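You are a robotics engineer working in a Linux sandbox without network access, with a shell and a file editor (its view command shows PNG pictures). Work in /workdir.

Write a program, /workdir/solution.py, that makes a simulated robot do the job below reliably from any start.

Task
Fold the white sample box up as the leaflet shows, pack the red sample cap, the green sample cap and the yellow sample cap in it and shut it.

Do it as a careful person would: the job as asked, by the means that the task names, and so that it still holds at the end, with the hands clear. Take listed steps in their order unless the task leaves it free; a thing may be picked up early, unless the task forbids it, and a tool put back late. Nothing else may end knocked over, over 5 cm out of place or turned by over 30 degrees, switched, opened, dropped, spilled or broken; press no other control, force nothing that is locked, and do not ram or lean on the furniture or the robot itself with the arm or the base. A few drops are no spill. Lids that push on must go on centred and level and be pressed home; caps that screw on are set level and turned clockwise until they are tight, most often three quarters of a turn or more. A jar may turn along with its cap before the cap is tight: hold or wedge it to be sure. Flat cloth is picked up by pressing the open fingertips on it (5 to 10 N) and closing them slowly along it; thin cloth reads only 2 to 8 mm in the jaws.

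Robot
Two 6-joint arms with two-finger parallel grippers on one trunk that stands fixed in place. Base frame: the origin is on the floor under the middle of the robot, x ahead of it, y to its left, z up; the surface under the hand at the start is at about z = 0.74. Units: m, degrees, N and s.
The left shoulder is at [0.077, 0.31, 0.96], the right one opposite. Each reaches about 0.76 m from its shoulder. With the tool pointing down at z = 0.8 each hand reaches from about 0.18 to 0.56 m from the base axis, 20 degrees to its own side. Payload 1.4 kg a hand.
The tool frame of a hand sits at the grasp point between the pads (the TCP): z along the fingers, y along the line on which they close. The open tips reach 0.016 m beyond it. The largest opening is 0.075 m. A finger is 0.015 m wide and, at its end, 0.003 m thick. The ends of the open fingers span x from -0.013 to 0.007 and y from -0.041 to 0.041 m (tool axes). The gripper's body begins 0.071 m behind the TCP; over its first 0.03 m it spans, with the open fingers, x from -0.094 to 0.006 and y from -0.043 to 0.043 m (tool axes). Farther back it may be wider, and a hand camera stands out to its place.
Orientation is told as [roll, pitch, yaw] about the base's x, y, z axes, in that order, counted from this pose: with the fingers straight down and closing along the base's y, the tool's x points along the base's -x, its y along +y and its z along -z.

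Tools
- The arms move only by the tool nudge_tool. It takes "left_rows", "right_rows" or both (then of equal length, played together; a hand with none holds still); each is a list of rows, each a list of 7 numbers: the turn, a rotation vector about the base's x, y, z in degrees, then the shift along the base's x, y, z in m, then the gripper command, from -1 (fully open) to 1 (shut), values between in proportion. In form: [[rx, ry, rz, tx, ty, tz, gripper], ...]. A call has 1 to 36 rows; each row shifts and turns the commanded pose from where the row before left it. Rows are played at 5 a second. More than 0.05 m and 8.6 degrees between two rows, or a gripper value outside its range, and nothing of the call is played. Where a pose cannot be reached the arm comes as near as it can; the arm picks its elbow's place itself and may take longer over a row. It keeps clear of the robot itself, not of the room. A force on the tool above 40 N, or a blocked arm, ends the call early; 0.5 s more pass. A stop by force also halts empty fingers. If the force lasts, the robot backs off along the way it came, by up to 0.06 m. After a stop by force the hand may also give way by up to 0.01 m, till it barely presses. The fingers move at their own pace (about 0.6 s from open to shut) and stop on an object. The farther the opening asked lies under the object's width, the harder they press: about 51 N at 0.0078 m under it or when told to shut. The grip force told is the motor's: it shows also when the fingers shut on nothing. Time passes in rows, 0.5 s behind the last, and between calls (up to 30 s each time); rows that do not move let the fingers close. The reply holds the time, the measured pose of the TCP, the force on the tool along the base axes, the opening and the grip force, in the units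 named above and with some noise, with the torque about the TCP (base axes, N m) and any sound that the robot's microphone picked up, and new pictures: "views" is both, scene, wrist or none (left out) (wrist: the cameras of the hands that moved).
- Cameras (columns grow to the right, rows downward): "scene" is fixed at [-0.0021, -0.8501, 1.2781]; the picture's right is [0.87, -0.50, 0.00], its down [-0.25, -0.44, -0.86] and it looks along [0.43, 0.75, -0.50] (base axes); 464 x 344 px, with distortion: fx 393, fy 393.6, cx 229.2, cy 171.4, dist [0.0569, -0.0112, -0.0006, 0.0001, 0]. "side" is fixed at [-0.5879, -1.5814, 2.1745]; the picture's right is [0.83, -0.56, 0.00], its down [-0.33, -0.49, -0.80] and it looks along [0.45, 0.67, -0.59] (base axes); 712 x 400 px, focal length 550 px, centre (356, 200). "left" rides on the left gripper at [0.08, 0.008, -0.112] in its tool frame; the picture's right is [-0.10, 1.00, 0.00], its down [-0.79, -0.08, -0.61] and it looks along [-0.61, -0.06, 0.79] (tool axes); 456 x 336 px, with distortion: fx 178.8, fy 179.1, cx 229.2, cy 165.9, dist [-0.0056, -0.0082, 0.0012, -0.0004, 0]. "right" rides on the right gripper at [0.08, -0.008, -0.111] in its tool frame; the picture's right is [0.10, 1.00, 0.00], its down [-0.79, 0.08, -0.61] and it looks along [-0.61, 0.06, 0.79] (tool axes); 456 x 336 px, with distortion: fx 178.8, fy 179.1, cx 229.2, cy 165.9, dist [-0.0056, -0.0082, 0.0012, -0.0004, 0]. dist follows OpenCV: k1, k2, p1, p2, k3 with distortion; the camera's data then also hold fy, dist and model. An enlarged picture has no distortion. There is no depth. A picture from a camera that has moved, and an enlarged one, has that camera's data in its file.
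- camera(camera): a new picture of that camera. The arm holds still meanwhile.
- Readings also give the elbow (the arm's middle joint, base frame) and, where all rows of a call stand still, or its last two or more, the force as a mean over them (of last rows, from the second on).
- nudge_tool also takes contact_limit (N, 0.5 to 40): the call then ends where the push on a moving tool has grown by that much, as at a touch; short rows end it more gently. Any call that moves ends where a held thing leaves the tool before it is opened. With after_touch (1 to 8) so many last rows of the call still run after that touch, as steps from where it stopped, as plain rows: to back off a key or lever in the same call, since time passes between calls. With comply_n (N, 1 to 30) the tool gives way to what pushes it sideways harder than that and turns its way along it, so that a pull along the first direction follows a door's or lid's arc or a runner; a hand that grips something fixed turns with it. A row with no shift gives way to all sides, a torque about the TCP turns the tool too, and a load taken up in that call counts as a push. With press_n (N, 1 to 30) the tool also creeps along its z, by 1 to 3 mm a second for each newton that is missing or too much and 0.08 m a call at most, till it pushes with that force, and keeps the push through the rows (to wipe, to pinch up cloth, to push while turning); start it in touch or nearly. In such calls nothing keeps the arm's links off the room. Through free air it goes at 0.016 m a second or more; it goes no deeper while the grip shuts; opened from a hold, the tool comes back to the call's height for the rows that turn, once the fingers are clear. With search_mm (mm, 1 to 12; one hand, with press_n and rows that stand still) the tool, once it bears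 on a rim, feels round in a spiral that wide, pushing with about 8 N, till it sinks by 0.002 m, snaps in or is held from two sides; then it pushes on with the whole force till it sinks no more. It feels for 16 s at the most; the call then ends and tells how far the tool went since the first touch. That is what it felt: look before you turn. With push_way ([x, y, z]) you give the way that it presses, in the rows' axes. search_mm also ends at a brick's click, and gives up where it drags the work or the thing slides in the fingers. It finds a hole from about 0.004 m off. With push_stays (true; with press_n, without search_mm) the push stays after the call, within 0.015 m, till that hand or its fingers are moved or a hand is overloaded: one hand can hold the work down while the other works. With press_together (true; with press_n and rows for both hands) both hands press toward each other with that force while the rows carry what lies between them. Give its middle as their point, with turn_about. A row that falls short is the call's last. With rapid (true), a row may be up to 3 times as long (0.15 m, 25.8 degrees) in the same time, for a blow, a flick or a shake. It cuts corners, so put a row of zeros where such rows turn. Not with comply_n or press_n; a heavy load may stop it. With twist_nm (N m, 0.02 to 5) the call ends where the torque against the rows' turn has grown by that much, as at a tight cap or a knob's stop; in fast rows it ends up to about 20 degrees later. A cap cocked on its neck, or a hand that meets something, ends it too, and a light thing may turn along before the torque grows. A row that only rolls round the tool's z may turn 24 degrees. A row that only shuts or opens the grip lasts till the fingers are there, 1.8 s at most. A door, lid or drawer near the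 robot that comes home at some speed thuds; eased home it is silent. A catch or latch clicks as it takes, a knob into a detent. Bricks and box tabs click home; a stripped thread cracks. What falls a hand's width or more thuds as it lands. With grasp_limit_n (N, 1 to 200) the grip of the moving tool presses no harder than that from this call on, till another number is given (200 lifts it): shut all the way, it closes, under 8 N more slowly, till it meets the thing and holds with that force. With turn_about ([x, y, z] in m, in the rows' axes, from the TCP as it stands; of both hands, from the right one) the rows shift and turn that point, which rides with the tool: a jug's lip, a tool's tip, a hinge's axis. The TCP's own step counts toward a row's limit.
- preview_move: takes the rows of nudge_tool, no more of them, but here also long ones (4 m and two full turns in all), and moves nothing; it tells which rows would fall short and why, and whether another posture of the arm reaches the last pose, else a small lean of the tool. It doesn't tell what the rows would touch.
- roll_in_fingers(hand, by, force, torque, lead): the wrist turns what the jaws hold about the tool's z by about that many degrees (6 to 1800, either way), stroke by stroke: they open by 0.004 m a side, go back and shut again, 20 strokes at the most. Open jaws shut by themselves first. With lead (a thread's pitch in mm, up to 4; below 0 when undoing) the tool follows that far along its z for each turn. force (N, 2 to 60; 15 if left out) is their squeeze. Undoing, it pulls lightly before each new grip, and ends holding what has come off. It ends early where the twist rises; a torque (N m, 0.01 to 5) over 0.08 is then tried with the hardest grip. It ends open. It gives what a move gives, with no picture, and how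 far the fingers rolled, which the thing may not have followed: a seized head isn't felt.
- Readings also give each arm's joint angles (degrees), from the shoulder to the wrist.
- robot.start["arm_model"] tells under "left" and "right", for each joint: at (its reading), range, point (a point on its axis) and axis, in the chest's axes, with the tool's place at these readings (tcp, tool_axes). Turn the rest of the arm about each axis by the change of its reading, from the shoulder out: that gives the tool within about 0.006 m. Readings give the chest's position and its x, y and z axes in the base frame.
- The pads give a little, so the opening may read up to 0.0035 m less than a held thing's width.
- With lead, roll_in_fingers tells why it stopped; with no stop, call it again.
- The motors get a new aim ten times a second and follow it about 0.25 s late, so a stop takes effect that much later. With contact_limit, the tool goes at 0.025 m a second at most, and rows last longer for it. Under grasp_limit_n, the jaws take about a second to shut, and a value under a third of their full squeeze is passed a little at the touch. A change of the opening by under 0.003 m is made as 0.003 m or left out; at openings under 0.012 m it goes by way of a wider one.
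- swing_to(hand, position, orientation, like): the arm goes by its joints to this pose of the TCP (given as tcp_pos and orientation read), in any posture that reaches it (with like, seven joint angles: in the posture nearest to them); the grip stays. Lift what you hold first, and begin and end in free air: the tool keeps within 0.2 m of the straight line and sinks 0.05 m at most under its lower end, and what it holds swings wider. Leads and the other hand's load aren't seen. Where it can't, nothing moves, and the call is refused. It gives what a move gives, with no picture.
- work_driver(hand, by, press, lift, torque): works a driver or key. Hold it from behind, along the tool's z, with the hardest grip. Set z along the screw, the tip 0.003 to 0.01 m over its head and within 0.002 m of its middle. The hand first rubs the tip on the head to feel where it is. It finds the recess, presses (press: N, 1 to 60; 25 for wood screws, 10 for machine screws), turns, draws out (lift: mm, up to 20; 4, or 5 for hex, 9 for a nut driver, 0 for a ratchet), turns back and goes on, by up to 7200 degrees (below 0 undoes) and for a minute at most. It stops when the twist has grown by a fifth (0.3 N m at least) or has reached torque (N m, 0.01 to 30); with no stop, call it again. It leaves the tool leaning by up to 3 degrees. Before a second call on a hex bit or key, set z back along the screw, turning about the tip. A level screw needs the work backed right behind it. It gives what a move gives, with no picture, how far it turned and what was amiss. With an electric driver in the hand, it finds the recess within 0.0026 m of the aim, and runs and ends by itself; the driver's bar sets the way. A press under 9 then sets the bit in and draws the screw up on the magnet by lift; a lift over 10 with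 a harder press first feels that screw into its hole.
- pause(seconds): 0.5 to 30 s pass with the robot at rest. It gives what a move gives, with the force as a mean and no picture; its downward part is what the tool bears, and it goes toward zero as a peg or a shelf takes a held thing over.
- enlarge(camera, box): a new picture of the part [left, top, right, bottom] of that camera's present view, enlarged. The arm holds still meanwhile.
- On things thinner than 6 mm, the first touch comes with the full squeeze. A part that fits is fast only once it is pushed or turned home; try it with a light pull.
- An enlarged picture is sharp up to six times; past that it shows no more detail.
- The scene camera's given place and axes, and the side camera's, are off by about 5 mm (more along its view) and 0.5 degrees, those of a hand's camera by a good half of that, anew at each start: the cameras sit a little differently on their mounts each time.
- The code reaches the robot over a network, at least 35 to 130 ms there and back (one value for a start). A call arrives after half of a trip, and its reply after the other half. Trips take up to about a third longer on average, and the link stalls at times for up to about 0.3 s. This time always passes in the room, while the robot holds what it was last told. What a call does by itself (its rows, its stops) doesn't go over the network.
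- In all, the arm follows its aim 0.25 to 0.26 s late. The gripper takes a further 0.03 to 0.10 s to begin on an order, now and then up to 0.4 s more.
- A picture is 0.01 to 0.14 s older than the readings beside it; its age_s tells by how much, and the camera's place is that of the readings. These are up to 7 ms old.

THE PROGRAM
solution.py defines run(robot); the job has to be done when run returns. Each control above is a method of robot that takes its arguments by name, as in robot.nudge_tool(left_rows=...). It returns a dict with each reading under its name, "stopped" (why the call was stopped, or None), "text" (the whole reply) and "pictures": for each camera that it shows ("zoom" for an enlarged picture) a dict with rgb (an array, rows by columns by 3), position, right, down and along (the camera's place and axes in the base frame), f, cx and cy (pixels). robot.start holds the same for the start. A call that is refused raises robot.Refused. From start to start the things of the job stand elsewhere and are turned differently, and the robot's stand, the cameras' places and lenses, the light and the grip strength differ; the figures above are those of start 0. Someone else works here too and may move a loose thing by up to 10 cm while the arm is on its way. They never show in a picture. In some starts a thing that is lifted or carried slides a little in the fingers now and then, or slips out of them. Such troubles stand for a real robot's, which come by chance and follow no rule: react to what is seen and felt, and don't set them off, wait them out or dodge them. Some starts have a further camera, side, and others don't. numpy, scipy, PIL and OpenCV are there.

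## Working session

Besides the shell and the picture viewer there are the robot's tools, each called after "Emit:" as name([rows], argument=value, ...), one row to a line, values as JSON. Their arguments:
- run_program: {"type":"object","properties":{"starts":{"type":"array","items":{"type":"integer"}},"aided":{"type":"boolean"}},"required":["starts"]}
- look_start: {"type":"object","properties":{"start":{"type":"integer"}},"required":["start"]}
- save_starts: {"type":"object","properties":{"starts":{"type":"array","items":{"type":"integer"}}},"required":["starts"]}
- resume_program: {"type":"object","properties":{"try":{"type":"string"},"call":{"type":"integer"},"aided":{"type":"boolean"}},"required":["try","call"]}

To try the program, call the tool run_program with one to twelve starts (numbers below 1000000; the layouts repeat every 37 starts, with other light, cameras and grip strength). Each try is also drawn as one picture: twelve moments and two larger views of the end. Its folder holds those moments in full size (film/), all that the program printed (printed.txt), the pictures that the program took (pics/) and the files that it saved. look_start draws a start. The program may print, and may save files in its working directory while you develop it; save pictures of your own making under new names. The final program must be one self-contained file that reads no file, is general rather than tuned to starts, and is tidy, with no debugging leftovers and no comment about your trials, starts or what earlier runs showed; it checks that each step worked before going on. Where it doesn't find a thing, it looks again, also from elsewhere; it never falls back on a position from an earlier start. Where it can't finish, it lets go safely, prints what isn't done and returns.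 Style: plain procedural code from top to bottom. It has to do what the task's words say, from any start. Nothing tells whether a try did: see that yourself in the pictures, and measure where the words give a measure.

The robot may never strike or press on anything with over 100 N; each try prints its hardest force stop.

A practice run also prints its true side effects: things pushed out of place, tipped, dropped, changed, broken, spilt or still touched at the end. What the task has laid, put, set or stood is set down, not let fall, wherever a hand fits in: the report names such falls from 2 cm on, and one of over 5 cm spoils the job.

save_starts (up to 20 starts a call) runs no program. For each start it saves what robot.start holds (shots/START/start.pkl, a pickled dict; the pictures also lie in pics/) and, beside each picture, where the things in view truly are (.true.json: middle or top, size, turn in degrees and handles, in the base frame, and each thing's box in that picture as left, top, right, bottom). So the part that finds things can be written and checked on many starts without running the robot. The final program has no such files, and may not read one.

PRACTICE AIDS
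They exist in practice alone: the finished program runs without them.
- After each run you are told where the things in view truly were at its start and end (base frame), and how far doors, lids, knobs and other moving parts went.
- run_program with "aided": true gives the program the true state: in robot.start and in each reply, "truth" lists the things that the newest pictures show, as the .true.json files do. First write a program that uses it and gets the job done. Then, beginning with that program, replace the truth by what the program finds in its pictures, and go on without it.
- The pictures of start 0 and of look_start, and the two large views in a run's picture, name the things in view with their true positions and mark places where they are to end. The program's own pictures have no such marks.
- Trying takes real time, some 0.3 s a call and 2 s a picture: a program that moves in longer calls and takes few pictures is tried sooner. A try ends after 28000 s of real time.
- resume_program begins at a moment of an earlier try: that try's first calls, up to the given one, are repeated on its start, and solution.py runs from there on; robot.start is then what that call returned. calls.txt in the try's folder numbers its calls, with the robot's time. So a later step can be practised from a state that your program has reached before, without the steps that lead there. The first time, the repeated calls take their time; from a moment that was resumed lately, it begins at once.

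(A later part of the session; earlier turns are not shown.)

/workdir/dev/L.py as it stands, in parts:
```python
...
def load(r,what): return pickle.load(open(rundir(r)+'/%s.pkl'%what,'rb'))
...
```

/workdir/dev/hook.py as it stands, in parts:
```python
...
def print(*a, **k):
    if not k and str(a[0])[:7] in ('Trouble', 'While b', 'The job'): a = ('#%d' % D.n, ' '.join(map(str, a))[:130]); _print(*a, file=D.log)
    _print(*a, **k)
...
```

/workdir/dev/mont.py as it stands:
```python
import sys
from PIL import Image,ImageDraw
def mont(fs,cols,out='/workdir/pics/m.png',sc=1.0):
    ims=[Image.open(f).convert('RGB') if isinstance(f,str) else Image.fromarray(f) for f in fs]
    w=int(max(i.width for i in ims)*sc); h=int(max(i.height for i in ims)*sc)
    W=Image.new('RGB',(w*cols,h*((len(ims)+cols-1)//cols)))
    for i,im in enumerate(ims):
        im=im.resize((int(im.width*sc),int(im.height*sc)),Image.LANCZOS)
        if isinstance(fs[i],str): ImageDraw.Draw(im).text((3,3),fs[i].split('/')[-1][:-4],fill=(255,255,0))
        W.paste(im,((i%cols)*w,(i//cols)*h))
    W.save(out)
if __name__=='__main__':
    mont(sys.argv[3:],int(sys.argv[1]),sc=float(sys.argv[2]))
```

```bash
cd /workdir && ls runs/156_start236 && ls runs/156_start236/pics | wc -l && ls runs/156_start236/pics | head -150 | tr '\n' ' ' && head -c 1500 runs/156_start236/calls.txt
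```

```text
calls.txt
film
film.png
pics
printed.txt
solution.py
256
000_left.json 000_left.png 000_right.json 000_right.png 000_scene.json 000_scene.png 000_side.json 000_side.png 003_left.json 003_left.png 007_right.json 007_right.png 010_right.json 010_right.png 014_left.json 014_left.png 017_left.json 017_left.png 023_left.json 023_left.png 027_left.json 027_left.png 042_left.json 042_left.png 046_left.json 046_left.png 050_left.json 050_left.png 065_left.json 065_left.png 069_left.json 069_left.png 073_left.json 073_left.png 088_left.json 088_left.png 092_right.json 092_right.png 099_left.json 099_left.png 110_right.json 110_right.png 114_right.json 114_right.png 120_left.json 120_left.png 132_right.json 132_right.png 137_right.json 137_right.png 149_right.json 149_right.png 153_right.json 153_right.png 165_right.json 165_right.png 169_right.json 169_right.png 175_left.json 175_left.png 196_left.json 196_left.png 202_right.json 202_right.png 214_right.json 214_right.png 217_left.json 217_left.png 224_right.json 224_right.png 243_right.json 243_right.png 248_left.json 248_left.png 254_right.json 254_right.png 270_right.json 270_right.png 273_right.json 273_right.png 289_right.json 289_right.png 295_right.json 295_right.png 306_right.json 306_right.png 310_right.json 310_right.png 321_right.json 321_right.png 326_right.json 326_right.png 332_left.json 332_left.png 343_right.json 343_right.png 347_right.json 347_right.png 353_left.json 353_left.png 369_left.json 369_left.png 372_left.json 372_left.png 388_left.json 388_left.png 391_left.json 391_left.png 397_left.json 397_left.png 402_left.json 402_left.png 408_left.json 408_left.png 413_left.json 413_left.png 416_left.json 416_left.png 422_left.json 422_left.png 427_left.json 427_left.png 431_left.json 431_left.png 441_left.json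 441_left.png 444_left.json 444_left.png 473_left.json 473_left.png 479_left.json 479_left.png 490_left.json 490_left.png 493_left.json 493_left.png 497_left.json 497_left.png 501_left.json 501_left.png 505_left.json 505_left.png 511_left.json 511_left.png 520_left.json 520_left.png 524_left.json 524_left.png 528_left.json 528_left.png 1 1.8 s nudge_tool
2 2.9 s pause
3 2.9 s camera
4 5.1 s nudge_tool
5 6.2 s pause
6 6.2 s camera
7 9.0 s nudge_tool
8 10.1 s pause
9 10.1 s camera
10 12.9 s nudge_tool
11 14.0 s pause
12 14.0 s camera
13 16.2 s nudge_tool
14 17.3 s pause
15 17.3 s camera
16 33.9 s nudge_tool
17 39.7 s nudge_tool
18 40.7 s pause
19 40.8 s camera
20 42.2 s nudge_tool
21 43.2 s nudge_tool
22 44.2 s pause
23 44.3 s camera
24 45.9 s nudge_tool
25 49.1 s nudge_tool
26 50.2 s nudge_tool
27 53.7 s nudge_tool
28 54.6 s nudge_tool
29 55.6 s nudge_tool
30 57.2 s nudge_tool
31 58.7 s nudge_tool
32 60.1 s nudge_tool
33 61.7 s nudge_tool
34 62.7 s pause
35 62.8 s camera
36 69.7 s nudge_tool
37 70.8 s pause
38 70.8 s camera
39 72.3 s nudge_tool
40 73.2 s nudge_tool
41 74.3 s pause
42 74.3 s camera
43 75.9 s nudge_tool
44 79.1 s nudge_tool
45 80.3 s nudge_tool
46 83.9 s nudge_tool
47 84.8 s nudge_tool
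48 85.8 s nudge_tool
49 87.2 s nudge_tool
50 89.0 s nudge_tool
51 90.3 s nudge_tool
52 92.1 s nudge_tool
53 93.1 s pause
54 93.2 s camera
55 99.5 s nudge_tool
56 100.6 s pause
57 100.6 s camera
58 102.1 s nudge_tool
59 103.0 s nudge_tool
60 104.1 s pause
61 104.2 s camera
62 105.8 s nudge_tool
63 108.9 s nudge_tool
64 110.5 s nudge_tool
65 114.2 s nudge_tool
66 115.4 s nudge_tool
67 116.3 s nudge_tool
68 117.9 s nudge_tool
69 119.3 s nudge_tool
70 120.6 s nudge_tool
71 122.4 s nudge_tool
72 123.5 s pause
73 123.5 s camera
74 126.6 s nudge_tool
75 127.7 s pause
76 127.7 s camera
77 128.9 s nudge_tool
78 130.5 s n
```

View /workdir/runs/156_start236/film.png

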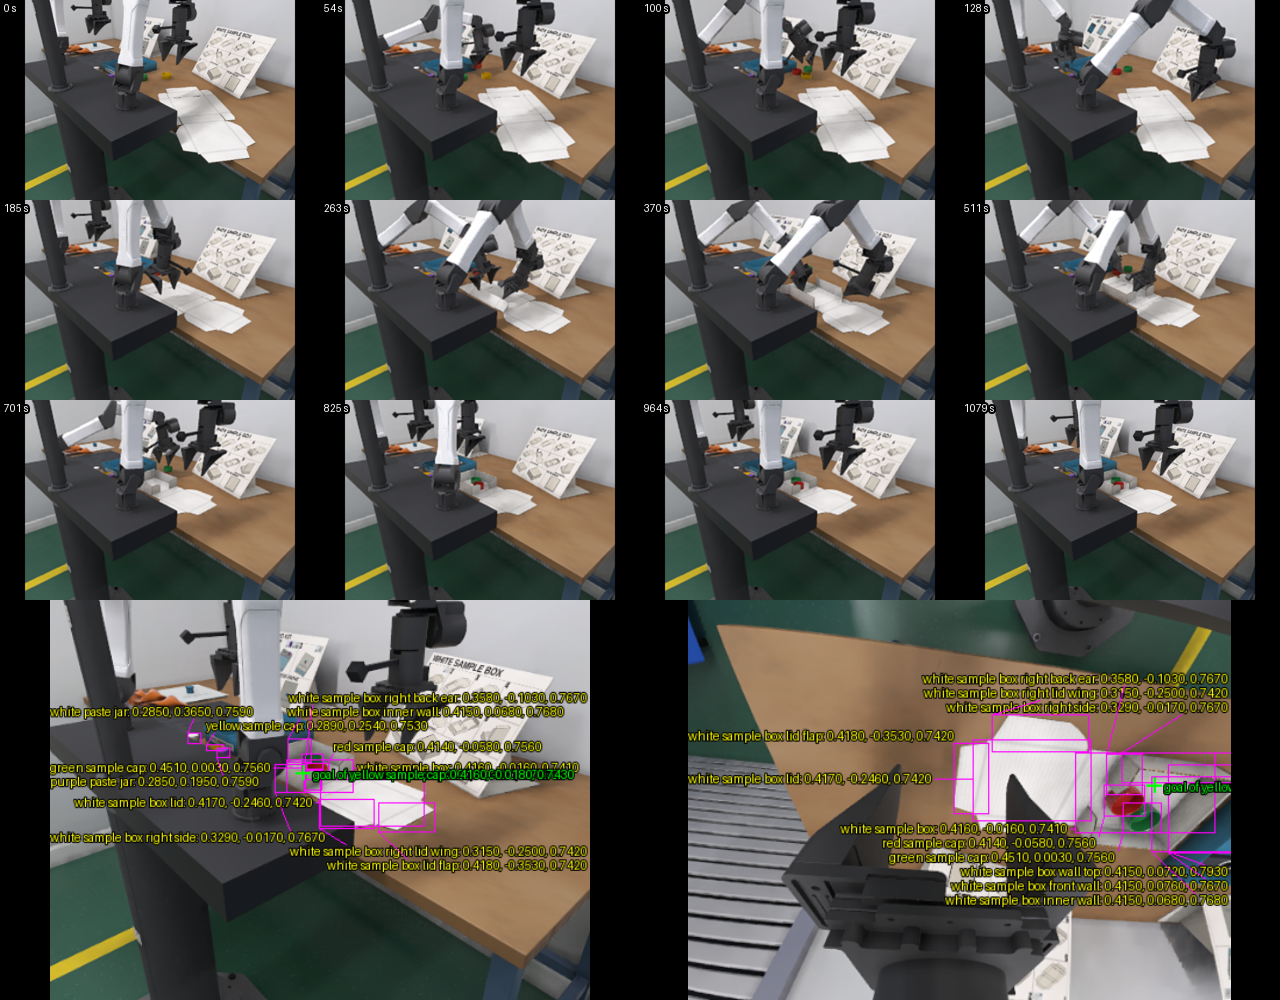

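```bash
cd /workdir && cat src/c_see.py
```

```text
# ---------------------------------------------------------------- the card

def panel(parent, corners, folds, cuts=()):
    """A convex panel of the flat card; its first edge is its hinge. `cuts` are further edges: start, end, outward."""
    V = np.array(corners, float)
    E = np.roll(V, -1, 0) - V
    N = unit(E[:, ::-1] * [1, -1])
    N *= np.sign(((V - V.mean(0)) * N).sum(1))[:, None]
    edges = [(V[i], E[i], N[i], i in folds) for i in range(len(V))]
    edges += [(np.array(a), np.subtract(b, a), n, False) for a, b, n in cuts]
    rim = []
    for start, e, n, fold in edges:
        k = max(1, int(norm(e) / 5))
        rim += [(*(start + e * (j + 0.5) / k), *n, fold) for j in range(k)]
    return SimpleNamespace(parent=parent, corners=V, normals=N, offsets=(V * N).sum(1), rim=np.array(rim),
                           axis=np.cross(vec(*-N[0]), Z), hinge=vec(*V[0], 1.5))


def band(parent, half, y0, y1, folds, end=None, cuts=()):
    return panel(parent, [(-half, y0), (half, y0), (end or half, y1), (-(end or half), y1)], folds, cuts)


def card_model():
    slots = [((x, -84.5 + 2.4 * s), (x + 36, -84.5 + 2.4 * s), (0, -s)) for x in (-65.5, 29.5) for s in (1, -1)]
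    tabs = [((x, -200), (x + 34, -200), (0, -1)) for x in (-64, 30)]
    card = {'floor': band(None, 86.4, -91.6, 91.6, (0, 1, 2, 3), cuts=slots),
            'front': band('floor', 88, -91.6, -142.6, (0, 2)),
            'top': band('front', 83.5, -142.6, -149.6, (0, 2)),
            'inner': band('top', 83.5, -149.6, -197, (0,), 82, tabs),
            'back': band('floor', 87, 91.6, 142.6, (0, 2)),
            'lid': band('back', 82, 142.6, 316, (0, 1, 2, 3)),
            'flap': band('lid', 77, 316, 359, (0,), 66)}
    inner = card['inner']
    inner.rim = inner.rim[(inner.rim[:, 1] != -197) | (np.abs(np.abs(inner.rim[:, 0]) - 47) > 19)]
    for s in (1, -1):
        def ear(t, end):
            corners = [(89.7, 88.2), (136.1, 88.2), (136.1, 127), (126, end), (89.7, end)]
            return panel(('side', s), np.multiply(corners, (s, t)), (0,))
        wing = [(82, 146), (82, 309), (125.5, 292), (125.5, 196.5), (116, 175), (103, 159), (93, 151.5)]
        side = [(86.4, -88.2), (86.4, 88.2), (138, 88.2), (138, -88.2)]
        card['side', s] = panel('floor', np.multiply(side, (s, 1)), (0, 1, 3))
        card['ear', s, -1], card['ear', s, 1] = ear(-1, 147), ear(1, 145.5)
        card['wing', s] = panel('lid', np.multiply(wing, (s, 1)), (0,))
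    return card


CARD = card_model()
PANELS = list(CARD)
HINGES = PANELS[1:]


def carried_by(name):
    """The panel and all that hang on it."""
    return [name] + [k for n in HINGES if CARD[n].parent == name for k in carried_by(n)]


def panel_frames(angles):
    F = {'floor': np.eye(4)}
    for n in HINGES:
        F[n] = F[CARD[n].parent] @ turn_about(CARD[n].hinge, CARD[n].axis * angles[n])
    return F


def card_corners(angles):
    F = panel_frames(angles)
    return [apply(F[n], np.c_[p.corners, np.full(len(p.corners), 1.5)]) for n, p in CARD.items()]


def first_hit(F, eye, P, own, grow):
    """How far along the rays from the eye to P (1 at P) another panel is met."""
    nearest = np.full(len(P), np.inf)
    for j, (n, p) in enumerate(CARD.items()):
        e, D = apply(inv(F[n]), eye), (P - eye) @ F[n][:3, :3]
        t = (1.5 - e[2]) / np.where(np.abs(D[:, 2]) < 1e-6, 1e-6, D[:, 2])
        inside = ((e[:2] + t[:, None] * D[:, :2]) @ p.normals.T < p.offsets + grow).all(1)
        nearest = np.where(inside & (t > 0) & (own != j), np.minimum(nearest, t), nearest)
    return nearest


def outline(view, C, angles, leave_out=()):
    """Points at which a camera at C sees white card end against the table or a cut edge. Undersides are too dark."""
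    F, eye, rows = panel_frames(angles), C[:3, 3], []
    for j, (n, p) in enumerate(CARD.items()):
        e, k = apply(inv(F[n]), eye), len(p.rim)
        up = np.sign(e[2] - 1.5)
        if n not in leave_out and up * F[n][2, 2] > -0.4:
            P, N = np.c_[p.rim[:, :2], np.full(k, 1.5 + 1.5 * up)], np.c_[p.rim[:, 2:4], np.zeros(k)]
            out = unit(np.cross(np.cross(N, Z), e - P))
            out *= np.sign(np.einsum('ni,ni->n', out, N - 0.05 * up * Z))[:, None]
            rows.append(np.c_[apply(F[n], P), apply(F[n], P - 3 * up * Z), out @ F[n][:3, :3].T, np.full(k, j),
                              p.rim[:, 4], -3 * up * out[:, 2], 45 * (out * N).sum(1)])
    A = np.vstack(rows)
    Q = apply(inv(C), A[:, :3])
    A = A[(Q[:, 2] > 20) & (np.abs(Q[:, :2]).max(1) < 1.6 * Q[:, 2]) & (sample(view.hidden, project(view, Q), 1) < 0.01)]
    P, back, out, (own, fold, cut_width, face_width) = A[:, :3], A[:, 3:6], A[:, 6:9], A[:, 9:].T
    far = norm(P - eye, axis=1)
    pixel = far / view.f
    aside = 3 * out * pixel[:, None]
    seen = first_hit(F, eye, P, own, 1) > 1 - 2.5 / far
    cut = (fold == 0) & (cut_width > 1.2 * pixel) & (first_hit(F, eye, (P + 2 * back) / 3, own, 0.3) > 1 - 1 / far)
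    white = (face_width > 3 * pixel) | np.isfinite(first_hit(F, eye, P - aside, own, -1))
    first = seen & white & (cut | np.isinf(first_hit(F, eye, P + aside, own, 1)))
    behind = first_hit(F, eye, back + aside, own, -1)
    second = seen & cut & np.isfinite(behind) & (behind > 1 + 8 / far)
    ok = np.r_[np.flatnonzero(first), np.flatnonzero(second)]
    P, out = np.vstack([P[first], back[second]]), np.vstack([out[first], -out[second]])
    Q = apply(inv(C), P)
    U = project(view, Q)
    D = np.stack([(project(view, Q + 0.01 * r) - U) / 0.01 for r in C[:3, :3]], -1)
    across = unit(np.einsum('nij,nj->ni', D, np.cross(out, P - eye))[:, ::-1] * [1, -1])
    across *= np.sign(np.einsum('ni,nij,nj->n', across, D, out))[:, None]
    return SimpleNamespace(P=P, U=U, across=across, gradient=np.einsum('ni,nij->nj', across, D), frames=F,
                           panel=own[ok].astype(int), noise=np.hypot(0.6, (0.5 + 0.5 * fold[ok]) / pixel[ok]))


# ---------------------------------------------------------------- pictures

def project(view, Q):
    z = np.maximum(Q[..., 2], 1e-6)
    x, y = np.clip(Q[..., 0] / z, -1.9, 1.9), np.clip(Q[..., 1] / z, -1.9, 1.9)
    k1, k2, p1, p2, k3 = view.dist
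    r = x * x + y * y
    return np.stack([view.f * (x * k + 2 * p1 * x * y + p2 * (r + 2 * x * x)) + view.cx,
                     view.fy * (y * k + p1 * (r + 2 * y * y) + 2 * p2 * x * y) + view.cy], -1)


def sample(image, U, outside=0):
    V = U.reshape(-1, 2).astype(np.float32)
    grid = np.vstack([V, np.zeros((1000 - len(V) % 1000, 2), np.float32)]).reshape(-1, 1000, 2)
    values = cv2.remap(image.astype(np.float32), grid, None, cv2.INTER_LINEAR, borderValue=outside)
    return values.ravel()[:len(V)].reshape(U.shape[:-1])


def peak_shift(profile, i):
    k = np.arange(len(i))
    i = np.clip(i, 1, profile.shape[1] - 2)
    a, b, c = profile[k, i - 1], profile[k, i], profile[k, i + 1]
    return np.clip(0.5 * (a - c) / np.minimum(a - 2 * b + c, -1e-6), -1, 1)


def colour_cast(rgb):
    """The tint that a camera gives to the white things under it."""
    P = np.vstack([rgb[:len(rgb) // 2].reshape(-1, 3), np.full((300, 3), 200, np.float32)])
    R, G, B = P.T
    P = P[(np.abs(R - B) < 0.3 * G) & (np.abs(2 * G - R - B) < 0.16 * G) & (G > 125)]
    return np.median(P / P.mean(1, keepdims=True), 0)


def make_view(h, picture):
    """A picture split into what tells white card from brown table, with the robot's own parts masked."""
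    rgb = cv2.GaussianBlur(picture['rgb'].astype(np.float32), (0, 0), 0.6)
    if h not in S.cast:
        S.cast[h] = colour_cast(rgb)
    rgb /= S.cast[h]
    R, G, B = rgb.transpose(2, 0, 1)
    warm, off = (R - B) / (R + B + 20), np.abs(G - (R + B) / 2)
    brown = (warm > 0.17) & (warm < 0.6) & (off < 0.2 * (R - B))
    ratio = np.median(B[brown] / R[brown]) if brown.sum() > 500 else 0.45
    view = SimpleNamespace(h=h, T=read_pose(h), q=read_joints(h), w=opening(h), rgb=rgb, warm=warm, brown=brown,
                           white=B - ratio * R, pale=(np.abs(warm - 0.01) < 0.14) & (off < 0.08 * G + 4) & (G > 85),
                           f=picture['f'], fy=picture.get('fy', picture['f']), cx=picture['cx'], cy=picture['cy'],
                           dist=picture.get('dist', np.zeros(5)))
    if h not in S.mount:
        axes = nearest_rotation(np.array([picture[k] for k in ('right', 'down', 'along')]).T)
        S.mount[h] = inv(view.T) @ frame(axes, np.array(picture['position']) * 1000)
    if view.w > 50 and len(S.mounts_seen[h]) < 5:
        S.mounts_seen[h].append(fit_mount(view))
        places, weights = zip(*S.mounts_seen[h])
        S.mount[h][:3, 3] = np.average(places, 0, np.array(weights) ** 8 + 1e-9)
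    o = other(h)
    T, points, _ = forward(o, read_joints(o))
    cube = 40 * np.array([(x, y, z) for x in (1, -1) for y in (1, -1) for z in (1, -1)])
    wrist = apply(T, (-44, 0, -150))
    links = [np.vstack([a + cube, b + cube]) for a, b in ((wrist, points[3]), (points[3], points[2]))]
    theirs = [apply(T, P) for P in hand_parts(opening(o)) + [CAMERA_BODY]] + links
    mask = np.zeros(R.shape, np.uint8)
    for P in hand_parts(view.w) + [apply(inv(view.T), P) for P in theirs]:
        Q = apply(inv(S.mount[h]), P)
        Q = Q[Q[:, 2] > 3]
        if len(Q) > 2:
            cv2.fillConvexPoly(mask, cv2.convexHull(project(view, Q).round().astype(np.int32)), 1)
    view.hidden = cv2.dilate(mask, np.ones((5, 5), np.uint8)).astype(np.float32)
    return view


def take_view(h):
    """A picture lags behind a move, so the arm rests first."""
    call('pause', seconds=0.5)
    return make_view(h, call('camera', camera=h)['pictures'][h])


def camera_pose(view, x=None):
    return true_pose(view.h, view.T, view.q, x) @ S.mount[view.h]


def fit_mount(view):
    """Where the camera truly sits on its hand, from the outline of the open fingers; and how well that fits."""
    zi, zo = np.arange(14, -21, -3.), np.arange(14, -29, -3.)
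    inner = np.c_[np.interp(-zi, [-14, -8, 20], [-7, -13, -38.4]), np.interp(-zi, [-14, 0, 20], [0.3, 0.6, 1.8]), zi]
    outer = np.c_[6 + 0 * zo, np.interp(-zo, [-14, -8, 11, 28], [2.8, 4, 7.3, 14.3]), zo]
    P = np.vstack([inner, outer, (6, 1.2, 14.9)]) + view.w / 2 * Y
    along = np.array([(0.68, 0, 0.73)] * len(zi) + [(0, -0.25, 0.97)] * len(zo) + [Y])
    out = np.array([-Y] * len(zi) + [Y] * len(zo) + [Z])
    P, along, out = [np.vstack([A, A * [1, -1, 1]]) for A in (P, along, out)]
    M, x = S.mount[view.h], vec()

    def pixels(x, P):
        return project(view, apply(inv(M), P) - x)

    for reach in (10, 7, 4, 3, 3):
        U, t = pixels(x, P), np.arange(-reach, reach + 0.1, 0.5)
        n = unit((pixels(x, P + along) - U)[:, ::-1] * [1, -1])
        n *= np.sign(((pixels(x, P + out) - U) * n).sum(1))[:, None]
        deep, inside, outside = [sample(view.rgb[..., 0], U[:, None] + (t + d)[:, None] * n[:, None])
                                 for d in (-2, -0.8, 0.8)]
        rise = (outside - inside) * (deep < 115)
        r = t[rise.argmax(1)] + 0.5 * peak_shift(rise, rise.argmax(1))
        J, d = np.stack([((pixels(x + e, P) - U) * n).sum(1) for e in np.eye(3)], 1), vec()
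        for scale in (0.5, 0.3, 0.2, 0.15):
            w = np.clip(rise.max(1) / 25, 0, 1) ** 2 / (1 + ((r - J @ d) / (scale * reach)) ** 2)
            d = np.linalg.solve(J.T @ (J * w[:, None]) + 0.01 * np.eye(3), J.T @ (w * r) - 0.01 * x)
        x = x + d
    return apply(M, x), (np.abs(r - J @ d) < 0.7).mean()


def find_edges(view, o, spread):
    """For each outline point: how far across the outline a step from white to brown or dark lies, and how clear it is."""
    t = np.arange(-np.ceil(2.5 * spread.max()) - 2, np.ceil(2.5 * spread.max()) + 2.5)
    G = o.U[:, None] + t[:, None] * o.across[:, None]
    white, warm, red, t = sample(view.white, G), sample(view.warm, G), sample(view.rgb[..., 0], G), t[2:-2]
    drop, inside = white[:, 1:-3] - white[:, 3:-1], np.minimum(warm[:, :-4], warm[:, 1:-3])
    browner = (np.maximum(warm[:, 3:-1], warm[:, 4:]) - inside) / 0.08
    darker = (0.75 - red[:, 4:] / (red[:, :-4] + 1)) / 0.15 * (red[:, :-4] > 80)
    tint = np.clip(np.maximum(browner, darker), 0, 1)
    clear = np.clip(5 * drop / (np.maximum(white[:, :-4], white[:, 1:-3]).clip(0) + 25), 0, 1) * tint
    clear *= (inside < 0.17) & (sample(view.hidden, G, 1)[:, 2:-2] < 0.01) & (np.abs(t) <= 2.5 * spread[:, None] + 0.5)
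    clear[:, 1:-1] *= (drop[:, 1:-1] >= drop[:, :-2]) & (drop[:, 1:-1] > drop[:, 2:])
    clear[:, [0, -1]] = 0
    i = (clear * np.exp(-0.5 * (t / (1.6 * spread[:, None])) ** 2)).argmax(1)
    return t[i] + peak_shift(drop, i), clear[np.arange(len(i)), i]


def unknown_panels(but=None):
    return [k for n in S.unknown if n != but for k in carried_by(n)]


def fit_card(view, C0, cov, seed=0):
    """Refine the camera's pose in the box frame, and the doubtful hinge angles, on the card's edges.

    With a seed the fit begins at a random one of the likely poses.
    """
    leave_out = unknown_panels()
    free = [n for n in HINGES if S.doubt[n] > 0 and n not in leave_out]
    moves = np.array([[p in carried_by(n) for n in free] for p in PANELS], float)
    prior = np.diag([0.] * 6 + [S.doubt[n] ** -2. for n in free])
    prior[:6, :6] = inv(cov)
    unsure = inv(prior)
    x = bool(seed) * np.linalg.cholesky(unsure) @ np.random.default_rng(seed).normal(size=len(prior))

    def posed(x):
        return SimpleNamespace(C=frame(rot(x[3:6]) @ C0[:3, :3], C0[:3, 3] + x[:3]), shift=x[:6], hits=0, share=0, score=0,
                               angles={**S.angle, **{n: S.angle[n] + a for n, a in zip(free, x[6:])}})

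    fit = posed(x)
    for turn in range(10):
        o = outline(view, fit.C, fit.angles, leave_out)
        if len(o.P) < 10:
            return fit
        swings = [np.cross(o.frames[n][:3, :3] @ CARD[n].axis, o.P - apply(o.frames[n], CARD[n].hinge)) for n in free]
        J = np.column_stack([-o.gradient, np.radians(np.cross(o.gradient, o.P - fit.C[:3, 3]))]
                            + [np.radians((s * o.gradient).sum(1)) * moves[o.panel, i] for i, s in enumerate(swings)])
        spread = np.clip(np.sqrt(np.einsum('ni,ij,nj->n', J, unsure, J)), 1.2, 9)
        r, clear = find_edges(view, o, spread)
        d = np.zeros(len(x))
        for scale in (1, 0.7, 0.5, 0.35, 0.35):
            w = clear / (6 * o.noise ** 2) / (1 + ((r - J @ d) / np.maximum(scale * spread, 1.5 * o.noise)) ** 2) ** 2
            post = inv(J.T @ (J * w[:, None]) + prior)
            d = post @ (J.T @ (w * r) - prior @ x)
        x, unsure = x + d, 0.25 * unsure + post
        fit = posed(x)
        if turn >= 3 and np.abs(J @ d).max() < 0.3 and spread.max() < 2.5:
            break
    hit = (clear > 0.15) & (np.abs(r - J @ d) < 2.2 * o.noise)
    fit.cov, fit.doubt = post[:6, :6], dict(zip(free, np.sqrt(np.diag(post))[6:]))
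    fit.hits, fit.share, fit.score = hit.sum(), hit.mean(), hit.sum() - (~hit).sum() - x @ prior @ x
    return fit


def scan_hinge(view, C, name):
    """The angle of a hinge, out of all it may have, that fits the picture best."""
    angles = np.arange(*S.unknown[name], 2.5)
    scores = -np.minimum(((angles - S.angle[name]) / 12) ** 2, 3)
    for i, a in enumerate(angles):
        o = outline(view, C, {**S.angle, name: a}, unknown_panels(but=name))
        if len(o.P):
            r, clear = find_edges(view, o, np.full(len(o.P), 1.4))
            scores[i] += (np.minimum(2 * clear, 1) * np.exp(-0.5 * (r / (o.noise + 1)) ** 2) - 0.35).sum()
    rivals = scores[np.abs(angles - angles[scores.argmax()]) > 15]
    return angles[scores.argmax()], scores.max() - (rivals.max() if len(rivals) else -np.inf)


def expect(name, angle, doubt=3, anywhere=None):
    """Note what a hinge should have come to; `anywhere` is the range in which to search for it."""
    S.angle[name], S.doubt[name] = angle, doubt
    if anywhere:
        S.unknown[name] = anywhere


def may_have_moved(mm, degrees):
    S.cov[:3, :3] += np.diag([mm, mm, degrees]) ** 2


def predicted_camera(view):
    """The camera's pose in the box frame, how it depends on the estimate, and the estimate's covariance."""
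    part = ARM_PART[view.h]
    rest = np.arange(part.stop - 6, part.stop)
    x, cov = S.estimate.copy(), S.cov.copy()
    x[rest], cov[rest], cov[:, rest] = 0, 0, 0
    cov[rest, rest] = ARM_SPREAD[-6:] ** 2
    C, H = inv(box_frame(x)) @ camera_pose(view, x), np.zeros((6, len(x)))
    for i in [0, 1, 2, 3, *range(part.start, part.stop)]:
        y = x + 0.05 * np.eye(len(x))[i]
        D = inv(box_frame(y)) @ camera_pose(view, y)
        H[:, i] = np.r_[(D - C)[:3, 3], rotvec(D @ inv(C))] / 0.05
    return C, H, x, cov


def fits(fit):
    return fit.hits >= 30 and fit.share > 0.62 or fit.hits >= 15 and fit.share > 0.85


def best_fit(view, C, H, cov):
    """Fit the card where it should be; if that isn't clearly right, also from other guesses and as if it had slid."""
    best = None
    for seed, (mm, degrees) in enumerate([(2, 0.7)] * 4 + [(14, 4)] * 20):
        prior = cov + np.diag(np.r_[mm, mm, degrees, np.zeros(len(cov) - 3)] ** 2)
        fit = fit_card(view, C, H @ prior @ H.T, seed * (seed != 4))
        fit.prior, fit.score = prior, fit.score - 0.7 * mm - 3 * bool(seed)
        if best is None or (fits(fit), fit.score) > (fits(best), best.score):
            best = fit
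        if best.share > 0.88 and best.hits > 60:
            break
    return best


def absorb(view, least=0):
    """Update the box, the hinges and the arm's errors from a view. False if the card isn't where it was expected."""
    C, H, x, cov = predicted_camera(view)
    fit = best_fit(view, C, H, cov)
    if not fits(fit) or fit.share < least:
        return False
    scanned = [n for n in HINGES if n in S.unknown]
    for name in scanned:
        if name not in unknown_panels(but=name):
            angle, margin = scan_hinge(view, fit.C, name)
            if margin > 3.5:
                expect(name, angle)
                del S.unknown[name]
    if len(S.unknown) < len(scanned):
        again = best_fit(view, C, H, cov)
        fit = again if fits(again) else fit
    V = H @ fit.prior @ H.T
    gain = fit.prior @ H.T @ inv(V)
    S.estimate, S.cov = x + gain @ fit.shift, fit.prior + gain @ (fit.cov - V) @ gain.T
    S.angle = dict(fit.angles)
    S.doubt.update({n: max(d, 1.) for n, d in fit.doubt.items()})
    for h in HANDS:
        if S.holding[h]:
            S.held_at = apply(box_frame(), where(h))
    return True


GRID_X, GRID_Y, CELL = np.arange(60, 900, 5.), np.arange(-850, 600, 5.), 5.
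GRID = np.stack(np.meshgrid(GRID_X, GRID_Y, indexing='ij'), -1)


def from_above(view, image):
    """A picture laid on the table's plane; zero where the view shows nothing of it."""
    Q = apply(inv(camera_pose(view)), np.dstack([GRID, np.full(GRID.shape[:2], S.estimate[3])]))
    U = project(view, Q)
    good = (Q[..., 2] > 20) & (np.abs(Q[..., :2]).max(-1) < 1.6 * Q[..., 2]) & (norm(Q, axis=-1) < 720)
    return sample(image, U) * good * (sample(view.hidden, U, 1) < 0.01)


def draw(polygons, origin, shape):
    mask = np.zeros(shape, np.uint8)
    for P in polygons:
        cv2.fillConvexPoly(mask, ((P[:, :2] - origin)[:, ::-1] / CELL * 16).round().astype(np.int32), 1, shift=4)
    return mask


def grown(mask, mm):
    return cv2.distanceTransform((mask == 0).astype(np.uint8), cv2.DIST_L2, 5) * CELL <= mm


def search(view):
    """Look for the box anywhere in a view, by its shape against the table, and take the place that fits best."""
    seen = from_above(view, view.pale * 1. - view.brown).astype(np.float32)
    seen = np.pad(seen, 80)
    eye = apply(inv(box_frame()), camera_pose(view)[:3, 3])
    shadow = [eye + (P - eye) * eye[2] / np.maximum(eye[2] - P[:, 2:], 0.4 * eye[2]) for P in card_corners(S.angle)]
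    found = []
    for yaw in np.arange(0, 360, 5):
        inside = draw([P @ rot(yaw * Z).T for P in shadow], -400, (161, 161)) > 0
        shape = 0.25 * inside + 0.75 * (inside & grown(~inside, 25)) - (grown(inside, 25) & ~inside)
        score = cv2.matchTemplate(seen, shape.astype(np.float32), cv2.TM_CCORR)
        found.append((score.max(), *GRID[np.unravel_index(score.argmax(), score.shape)], yaw))
    tried = []
    S.cov[:3], S.cov[:, :3] = 0, 0
    may_have_moved(12, 3)
    for _, *place in sorted(found, reverse=True):
        if len(tried) < 4 and all(abs(wrap(place[2] - t[2][2])) > 12 for t in tried):
            S.estimate[:3] = place
            C, H, _, cov = predicted_camera(view)
            fit = fit_card(view, C, H @ cov @ H.T)
            tried.append((fits(fit), fit.hits * fit.share, place))
    good, score, S.estimate[:3] = max(tried)
    return good and score > 60 and absorb(view)


def glance(h):
    """Note the box and the caps from where the hand is. False if the box isn't seen where it was expected."""
    view = take_view(h)
    found = absorb(view)
    see_caps([view])
    return found


def look(h, all_folds=False):
    """Look at the box, from higher up and from the sides if need be, and come back."""
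    start, here = S.sent[h], Aim(where(h), hand_in_box(h)[:3, :3], S.sent[h][1])
    for d in (vec(), vec(0, 0, 40), vec(45, 0, 55), vec(-45, 0, 55)):
        if d.any():
            a = shifted(here, d)._replace(R=eased(h, shifted(here, d), most=18))
            if not in_reach(h, a):
                continue
            move(h, a, step=30, wait=1)
        if glance(h) and not (all_folds and S.unknown):
            if d.any() and not all_folds:
                play({h: [start]}, wait=1)
            return
    raise Mishap('the %s camera does not see the box and its folds' % h)


def inspect(h):
    look(h, all_folds=True)


def colour_mask(view, colour):
    R, G, B = view.rgb.transpose(2, 0, 1)
    mask = {'red': (R > 40) & (R - G > 0.42 * R) & (np.abs(G - B) < 0.26 * (R - B)),
            'green': (G > 25) & (G - R > 0.15 * G) & (G - B > 0.2 * G),
            'yellow': (R > 50) & (G - B > 0.46 * R) & (G > 0.66 * R) & (G < 1.1 * R)}[colour]
    return cv2.morphologyEx((mask & (view.hidden == 0)).astype(np.uint8), cv2.MORPH_CLOSE, np.ones((3, 3), np.uint8))


def fit_cap(eye, rays, f):
    """A cap's middle from the rays that graze it, and how much of it is seen. Its size helps to tell how far it is.

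    The cap's outer wall takes on the table's colour, so an outline that falls short there counts for little.
    """
    def ends(z):
        return [(eye + rays * (z + up - eye[2]) / rays[:, 2:])[:, :2] for up in (1, CAP_HEIGHT)]

    P = vec(*np.vstack(ends(S.estimate[3])).mean(0), S.estimate[3])
    for scale in (20, 20, 12, 8, 5, 3, 2, 2, 2, 2):
        (low, high), pixel, drop = ends(P[2]), norm(P - eye) / f, eye[2] - P[2]
        t = np.clip(((P[:2] - low) * (high - low)).sum(1) / (((high - low) ** 2).sum(1) + 1e-6), 0, 1)
        d = low + t[:, None] * (high - low) - P[:2]
        r, n = norm(d, axis=1) - CAP_RADIUS + pixel, unit(d)
        wall_missed = (t < 0.9) & (r < -pixel)
        w = np.where(wall_missed, 0.03, 1) / (1 + (r / scale) ** 2) ** 2
        J = np.c_[n, np.full(len(n), CAP_RADIUS / drop)]
        prior = vec(0.5, 0.5, (w.sum() + 1) * (0.075 * scale * pixel) ** 2)
        step = np.linalg.solve(J.T @ (J * w[:, None]) + np.diag(prior), J.T @ (w * r) - prior * (P[2] - S.estimate[3]) * Z)
        P = P + vec(*step[:2]) + min(step[2] / drop, 0.3) * (eye - P)
    close = np.abs(r) < 1.5 + 1.2 * pixel
    share = len(np.unique(np.arctan2(*n[close].T) // (np.pi / 12))) / 24
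    return P[:2], share * (close.mean() > 0.4 and pixel < 4.2 and abs(P[2] - S.estimate[3]) < 15)


def rays_through(view, U):
    K = np.array([[view.f, 0, view.cx], [0, view.fy, view.cy], [0, 0, 1]])
    flat = cv2.undistortPoints(U[:, None], K, np.array(view.dist, float))[:, 0]
    return np.c_[flat, np.ones(len(U))] @ camera_pose(view)[:3, :3].T


def find_cap(view, colour):
    """The best of the patches of that colour that are shaped like a cap."""
    C, best = camera_pose(view), (None, 0)
    covered = cv2.dilate(view.hidden, np.ones((5, 5), np.uint8))
    for contour in cv2.findContours(colour_mask(view, colour), cv2.RETR_EXTERNAL, cv2.CHAIN_APPROX_NONE)[0]:
        U = contour[:, 0].astype(float)
        U = U[(sample(covered, U + 2, 1) + sample(covered, U - 2, 1)) < 0.01]
        if len(U) < 20:
            continue
        rays = rays_through(view, U)
        if rays[:, 2].max() < -0.1:
            middle, share = fit_cap(C[:3, 3], rays, view.f)
            if middle[0] > S.edge and share > best[1]:
                best = middle, share
    return best


def cap_on_rim(view, colour):
    """The middle and the axis of a cap that stands on its rim; None if one that lies flat fits the picture as well."""
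    C, mask = camera_pose(view), colour_mask(view, colour)
    rims = np.array([(CAP_RADIUS * c, CAP_RADIUS * s, z * CAP_HEIGHT / 2)
                     for c, s in zip(*cos_sin(np.arange(0, 360, 15))) for z in (1, -1)])

    def shape(P):
        hull = cv2.convexHull((project(view, apply(inv(C), P)) * 16).round().astype(np.int32))
        return (cv2.fillConvexPoly(0 * mask, hull, 1, shift=4) > 0) & (view.hidden == 0)

    def middle(image, z):
        ray = rays_through(view, np.argwhere(image).mean(0)[None, ::-1])[0]
        return ray * (z - C[2, 3]) / ray[2]

    def fit(points):
        P = vec(*S.caps[colour], S.estimate[3] + points[:, 2].max())
        for _ in range(3):
            seen = shape(P + points)
            P = P + middle(patch, P[2]) - middle(seen if seen.any() else patch, P[2])
        return (seen & patch).sum() / (seen | patch).sum(), P

    nearby = mask * shape(vec(*S.caps[colour], S.estimate[3] + 30) + 2 * rims)
    if nearby.sum() < 100:
        return None
    contour = max(cv2.findContours(nearby, cv2.RETR_EXTERNAL, cv2.CHAIN_APPROX_NONE)[0], key=cv2.contourArea)
    patch = cv2.drawContours(0 * mask, [contour], 0, 1, cv2.FILLED) > 0
    turns = [rot(yaw * Z) @ rot(90 * Y) for yaw in range(0, 180, 10)]
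    match, P, axis = max(((*fit(rims @ R.T), R[:, 2]) for R in turns), key=lambda found: found[0])
    return (P, axis) if match > fit(rims)[0] + 0.04 else None
```

```bash
cd /workdir && ls runs/156_start236/pics/*.png | sed 's/.*\///' | tr '\n' ' ' | cut -c1-3000; echo; cd runs/156_start236/pics && python3 /workdir/dev/mont.py 3 1 000_left.png 003_left.png 014_left.png 017_left.png 023_left.png 027_left.png 042_left.png 065_left.png 088_left.png; ls -la /workdir/pics/m.png; ls pics 2>/dev/null
```

```text
000_left.png 000_right.png 000_scene.png 000_side.png 003_left.png 007_right.png 010_right.png 014_left.png 017_left.png 023_left.png 027_left.png 042_left.png 046_left.png 050_left.png 065_left.png 069_left.png 073_left.png 088_left.png 092_right.png 099_left.png 110_right.png 114_right.png 120_left.png 132_right.png 137_right.png 149_right.png 153_right.png 165_right.png 169_right.png 175_left.png 196_left.png 202_right.png 214_right.png 217_left.png 224_right.png 243_right.png 248_left.png 254_right.png 270_right.png 273_right.png 289_right.png 295_right.png 306_right.png 310_right.png 321_right.png 326_right.png 332_left.png 343_right.png 347_right.png 353_left.png 369_left.png 372_left.png 388_left.png 391_left.png 397_left.png 402_left.png 408_left.png 413_left.png 416_left.png 422_left.png 427_left.png 431_left.png 441_left.png 444_left.png 473_left.png 479_left.png 490_left.png 493_left.png 497_left.png 501_left.png 505_left.png 511_left.png 520_left.png 524_left.png 528_left.png 540_left.png 543_left.png 547_left.png 554_left.png 563_left.png 566_left.png 570_left.png 580_left.png 584_right.png 587_right.png 590_left.png 593_left.png 597_left.png 607_left.png 610_right.png 613_right.png 617_left.png 620_left.png 623_left.png 632_left.png 635_right.png 638_right.png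 641_left.png 644_left.png 648_left.png 659_left.png 662_right.png 665_right.png 668_left.png 671_left.png 675_left.png 685_left.png 688_right.png 692_right.png 695_left.png 698_left.png 701_left.png 710_left.png 713_right.png 716_right.png 719_left.png 722_left.png 726_left.png 737_left.png 740_right.png 743_right.png 746_left.png 749_left.png 753_left.png 763_left.png 766_right.png 770_right.png 773_left.png 

-rw-r--r-- 1 agent agent 1850707 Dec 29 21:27 /workdir/pics/m.png
```

View /workdir/pics/m.png

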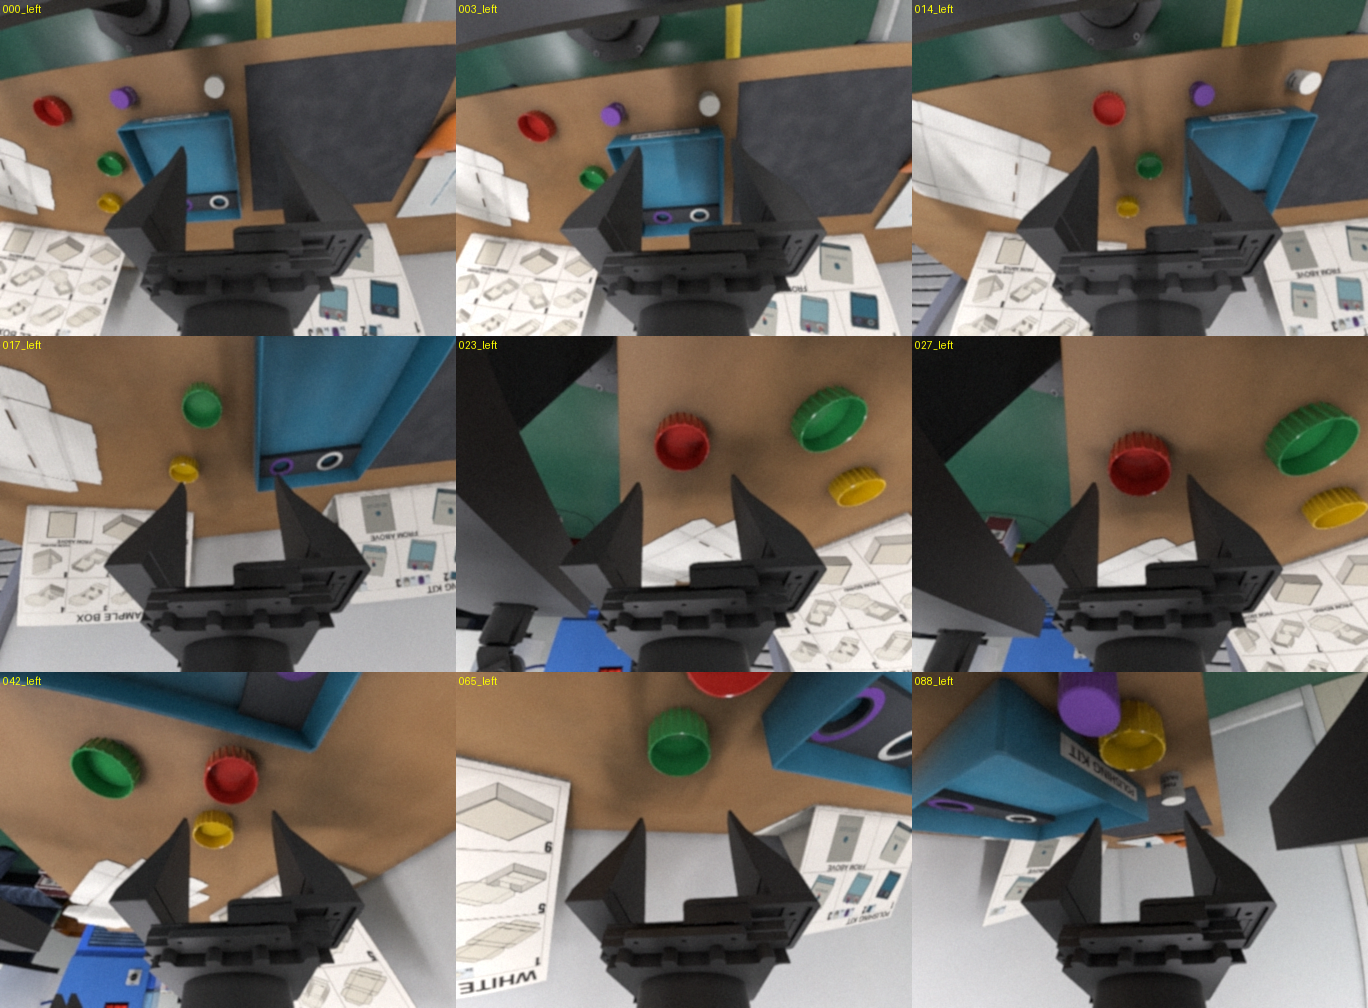

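```bash
cd /workdir/runs/156_start236/pics && python3 /workdir/dev/mont.py 3 1 073_left.png 563_left.png 566_left.png 570_left.png 580_left.png 593_left.png 597_left.png 644_left.png 648_left.png; python3 - <<'E'
import json
for n in (73,88,563,566,570,593,597,644,648,671,675,698,701):
    j=json.load(open('%03d_left.json'%n))
    print(n,{k:j[k] for k in j if k in('position','right','down','along')})
E
sed -n 510,560p ../calls.txt | tr '\n' ';'
```

```text
73 {'position': [0.4025, 0.0239, 0.8274], 'right': [0.0624, 0.9978, 0.0232], 'down': [0.0944, -0.0291, 0.9951], 'along': [0.9936, -0.0598, -0.096]}
88 {'position': [0.2225, 0.1178, 0.8658], 'right': [-0.906, 0.4229, 0.0197], 'down': [0.0862, 0.1386, 0.9866], 'along': [0.4145, 0.8955, -0.1621]}
563 {'position': [0.3281, -0.0196, 0.9217], 'right': [-0.1212, 0.9924, -0.02], 'down': [0.5193, 0.0806, 0.8508], 'along': [0.846, 0.0927, -0.5252]}
566 {'position': [0.2309, 0.3064, 0.9423], 'right': [0.7385, 0.6739, 0.0234], 'down': [0.5002, -0.5708, 0.6512], 'along': [0.4522, -0.4692, -0.7586]}
570 {'position': [0.2306, 0.3115, 0.9053], 'right': [0.7383, 0.674, 0.0257], 'down': [0.4972, -0.5696, 0.6545], 'along': [0.4558, -0.4704, -0.7556]}
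593 {'position': [0.2304, 0.3312, 0.9347], 'right': [0.8333, 0.5505, 0.0504], 'down': [0.3407, -0.5832, 0.7374], 'along': [0.4353, -0.5973, -0.6736]}
597 {'position': [0.2301, 0.3337, 0.8956], 'right': [0.8377, 0.5446, 0.0411], 'down': [0.3443, -0.585, 0.7344], 'along': [0.424, -0.601, -0.6774]}
644 {'position': [0.2293, 0.3319, 0.9336], 'right': [0.8321, 0.5527, 0.047], 'down': [0.3462, -0.5838, 0.7344], 'along': [0.4333, -0.5948, -0.6771]}
648 {'position': [0.2307, 0.3333, 0.8949], 'right': [0.8359, 0.5471, 0.0443], 'down': [0.3419, -0.5822, 0.7377], 'along': [0.4294, -0.6014, -0.6737]}
671 {'position': [0.2316, 0.3315, 0.9349], 'right': [0.8364, 0.5461, 0.046], 'down': [0.3412, -0.5845, 0.7361], 'along': [0.4289, -0.6, -0.6753]}
675 {'position': [0.2303, 0.3332, 0.8955], 'right': [0.8362, 0.5463, 0.0481], 'down': [0.3402, -0.5854, 0.7359], 'along': [0.4301, -0.5991, -0.6753]}
698 {'position': [0.2205, 0.3009, 0.9426], 'right': [0.6002, 0.7997, 0.0153], 'down': [0.598, -0.4614, 0.6554], 'along': [0.5311, -0.3843, -0.7552]}
701 {'position': [0.2184, 0.302, 0.9052], 'right': [0.5999, 0.7999, 0.0164], 'down': [0.5963, -0.4608, 0.6574], 'along': [0.5334, -0.3846, -0.7534]}
510 794.4 s nudge_tool;511 795.9 s nudge_tool;512 797.3 s nudge_tool;513 799.0 s nudge_tool;514 800.0 s pause;515 800.1 s camera;516 803.8 s nudge_tool;517 804.8 s pause;518 804.9 s camera;519 806.3 s nudge_tool;520 807.3 s nudge_tool;521 808.4 s pause;522 808.4 s camera;523 810.0 s nudge_tool;524 811.0 s nudge_tool;525 812.4 s nudge_tool;526 814.0 s nudge_tool;527 815.3 s nudge_tool;528 816.3 s nudge_tool;529 819.5 s nudge_tool;530 820.2 s swing_to;531 821.3 s pause;532 821.4 s camera;533 824.5 s nudge_tool;534 825.6 s pause;535 825.6 s camera;536 828.8 s nudge_tool;537 829.9 s pause;538 829.9 s camera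;539 832.3 s nudge_tool;540 833.4 s pause;541 833.4 s camera;542 838.0 s nudge_tool;543 839.1 s pause;544 839.1 s camera;545 840.6 s nudge_tool;546 841.5 s nudge_tool;547 842.6 s pause;548 842.6 s camera;549 844.2 s nudge_tool;550 845.2 s nudge_tool;551 846.6 s nudge_tool;552 848.4 s nudge_tool;553 849.7 s nudge_tool;554 850.7 s nudge_tool;555 854.1 s nudge_tool;556 854.8 s swing_to;557 855.9 s pause;558 855.9 s camera;559 859.1 s nudge_tool;560 860.2 s pause;
```

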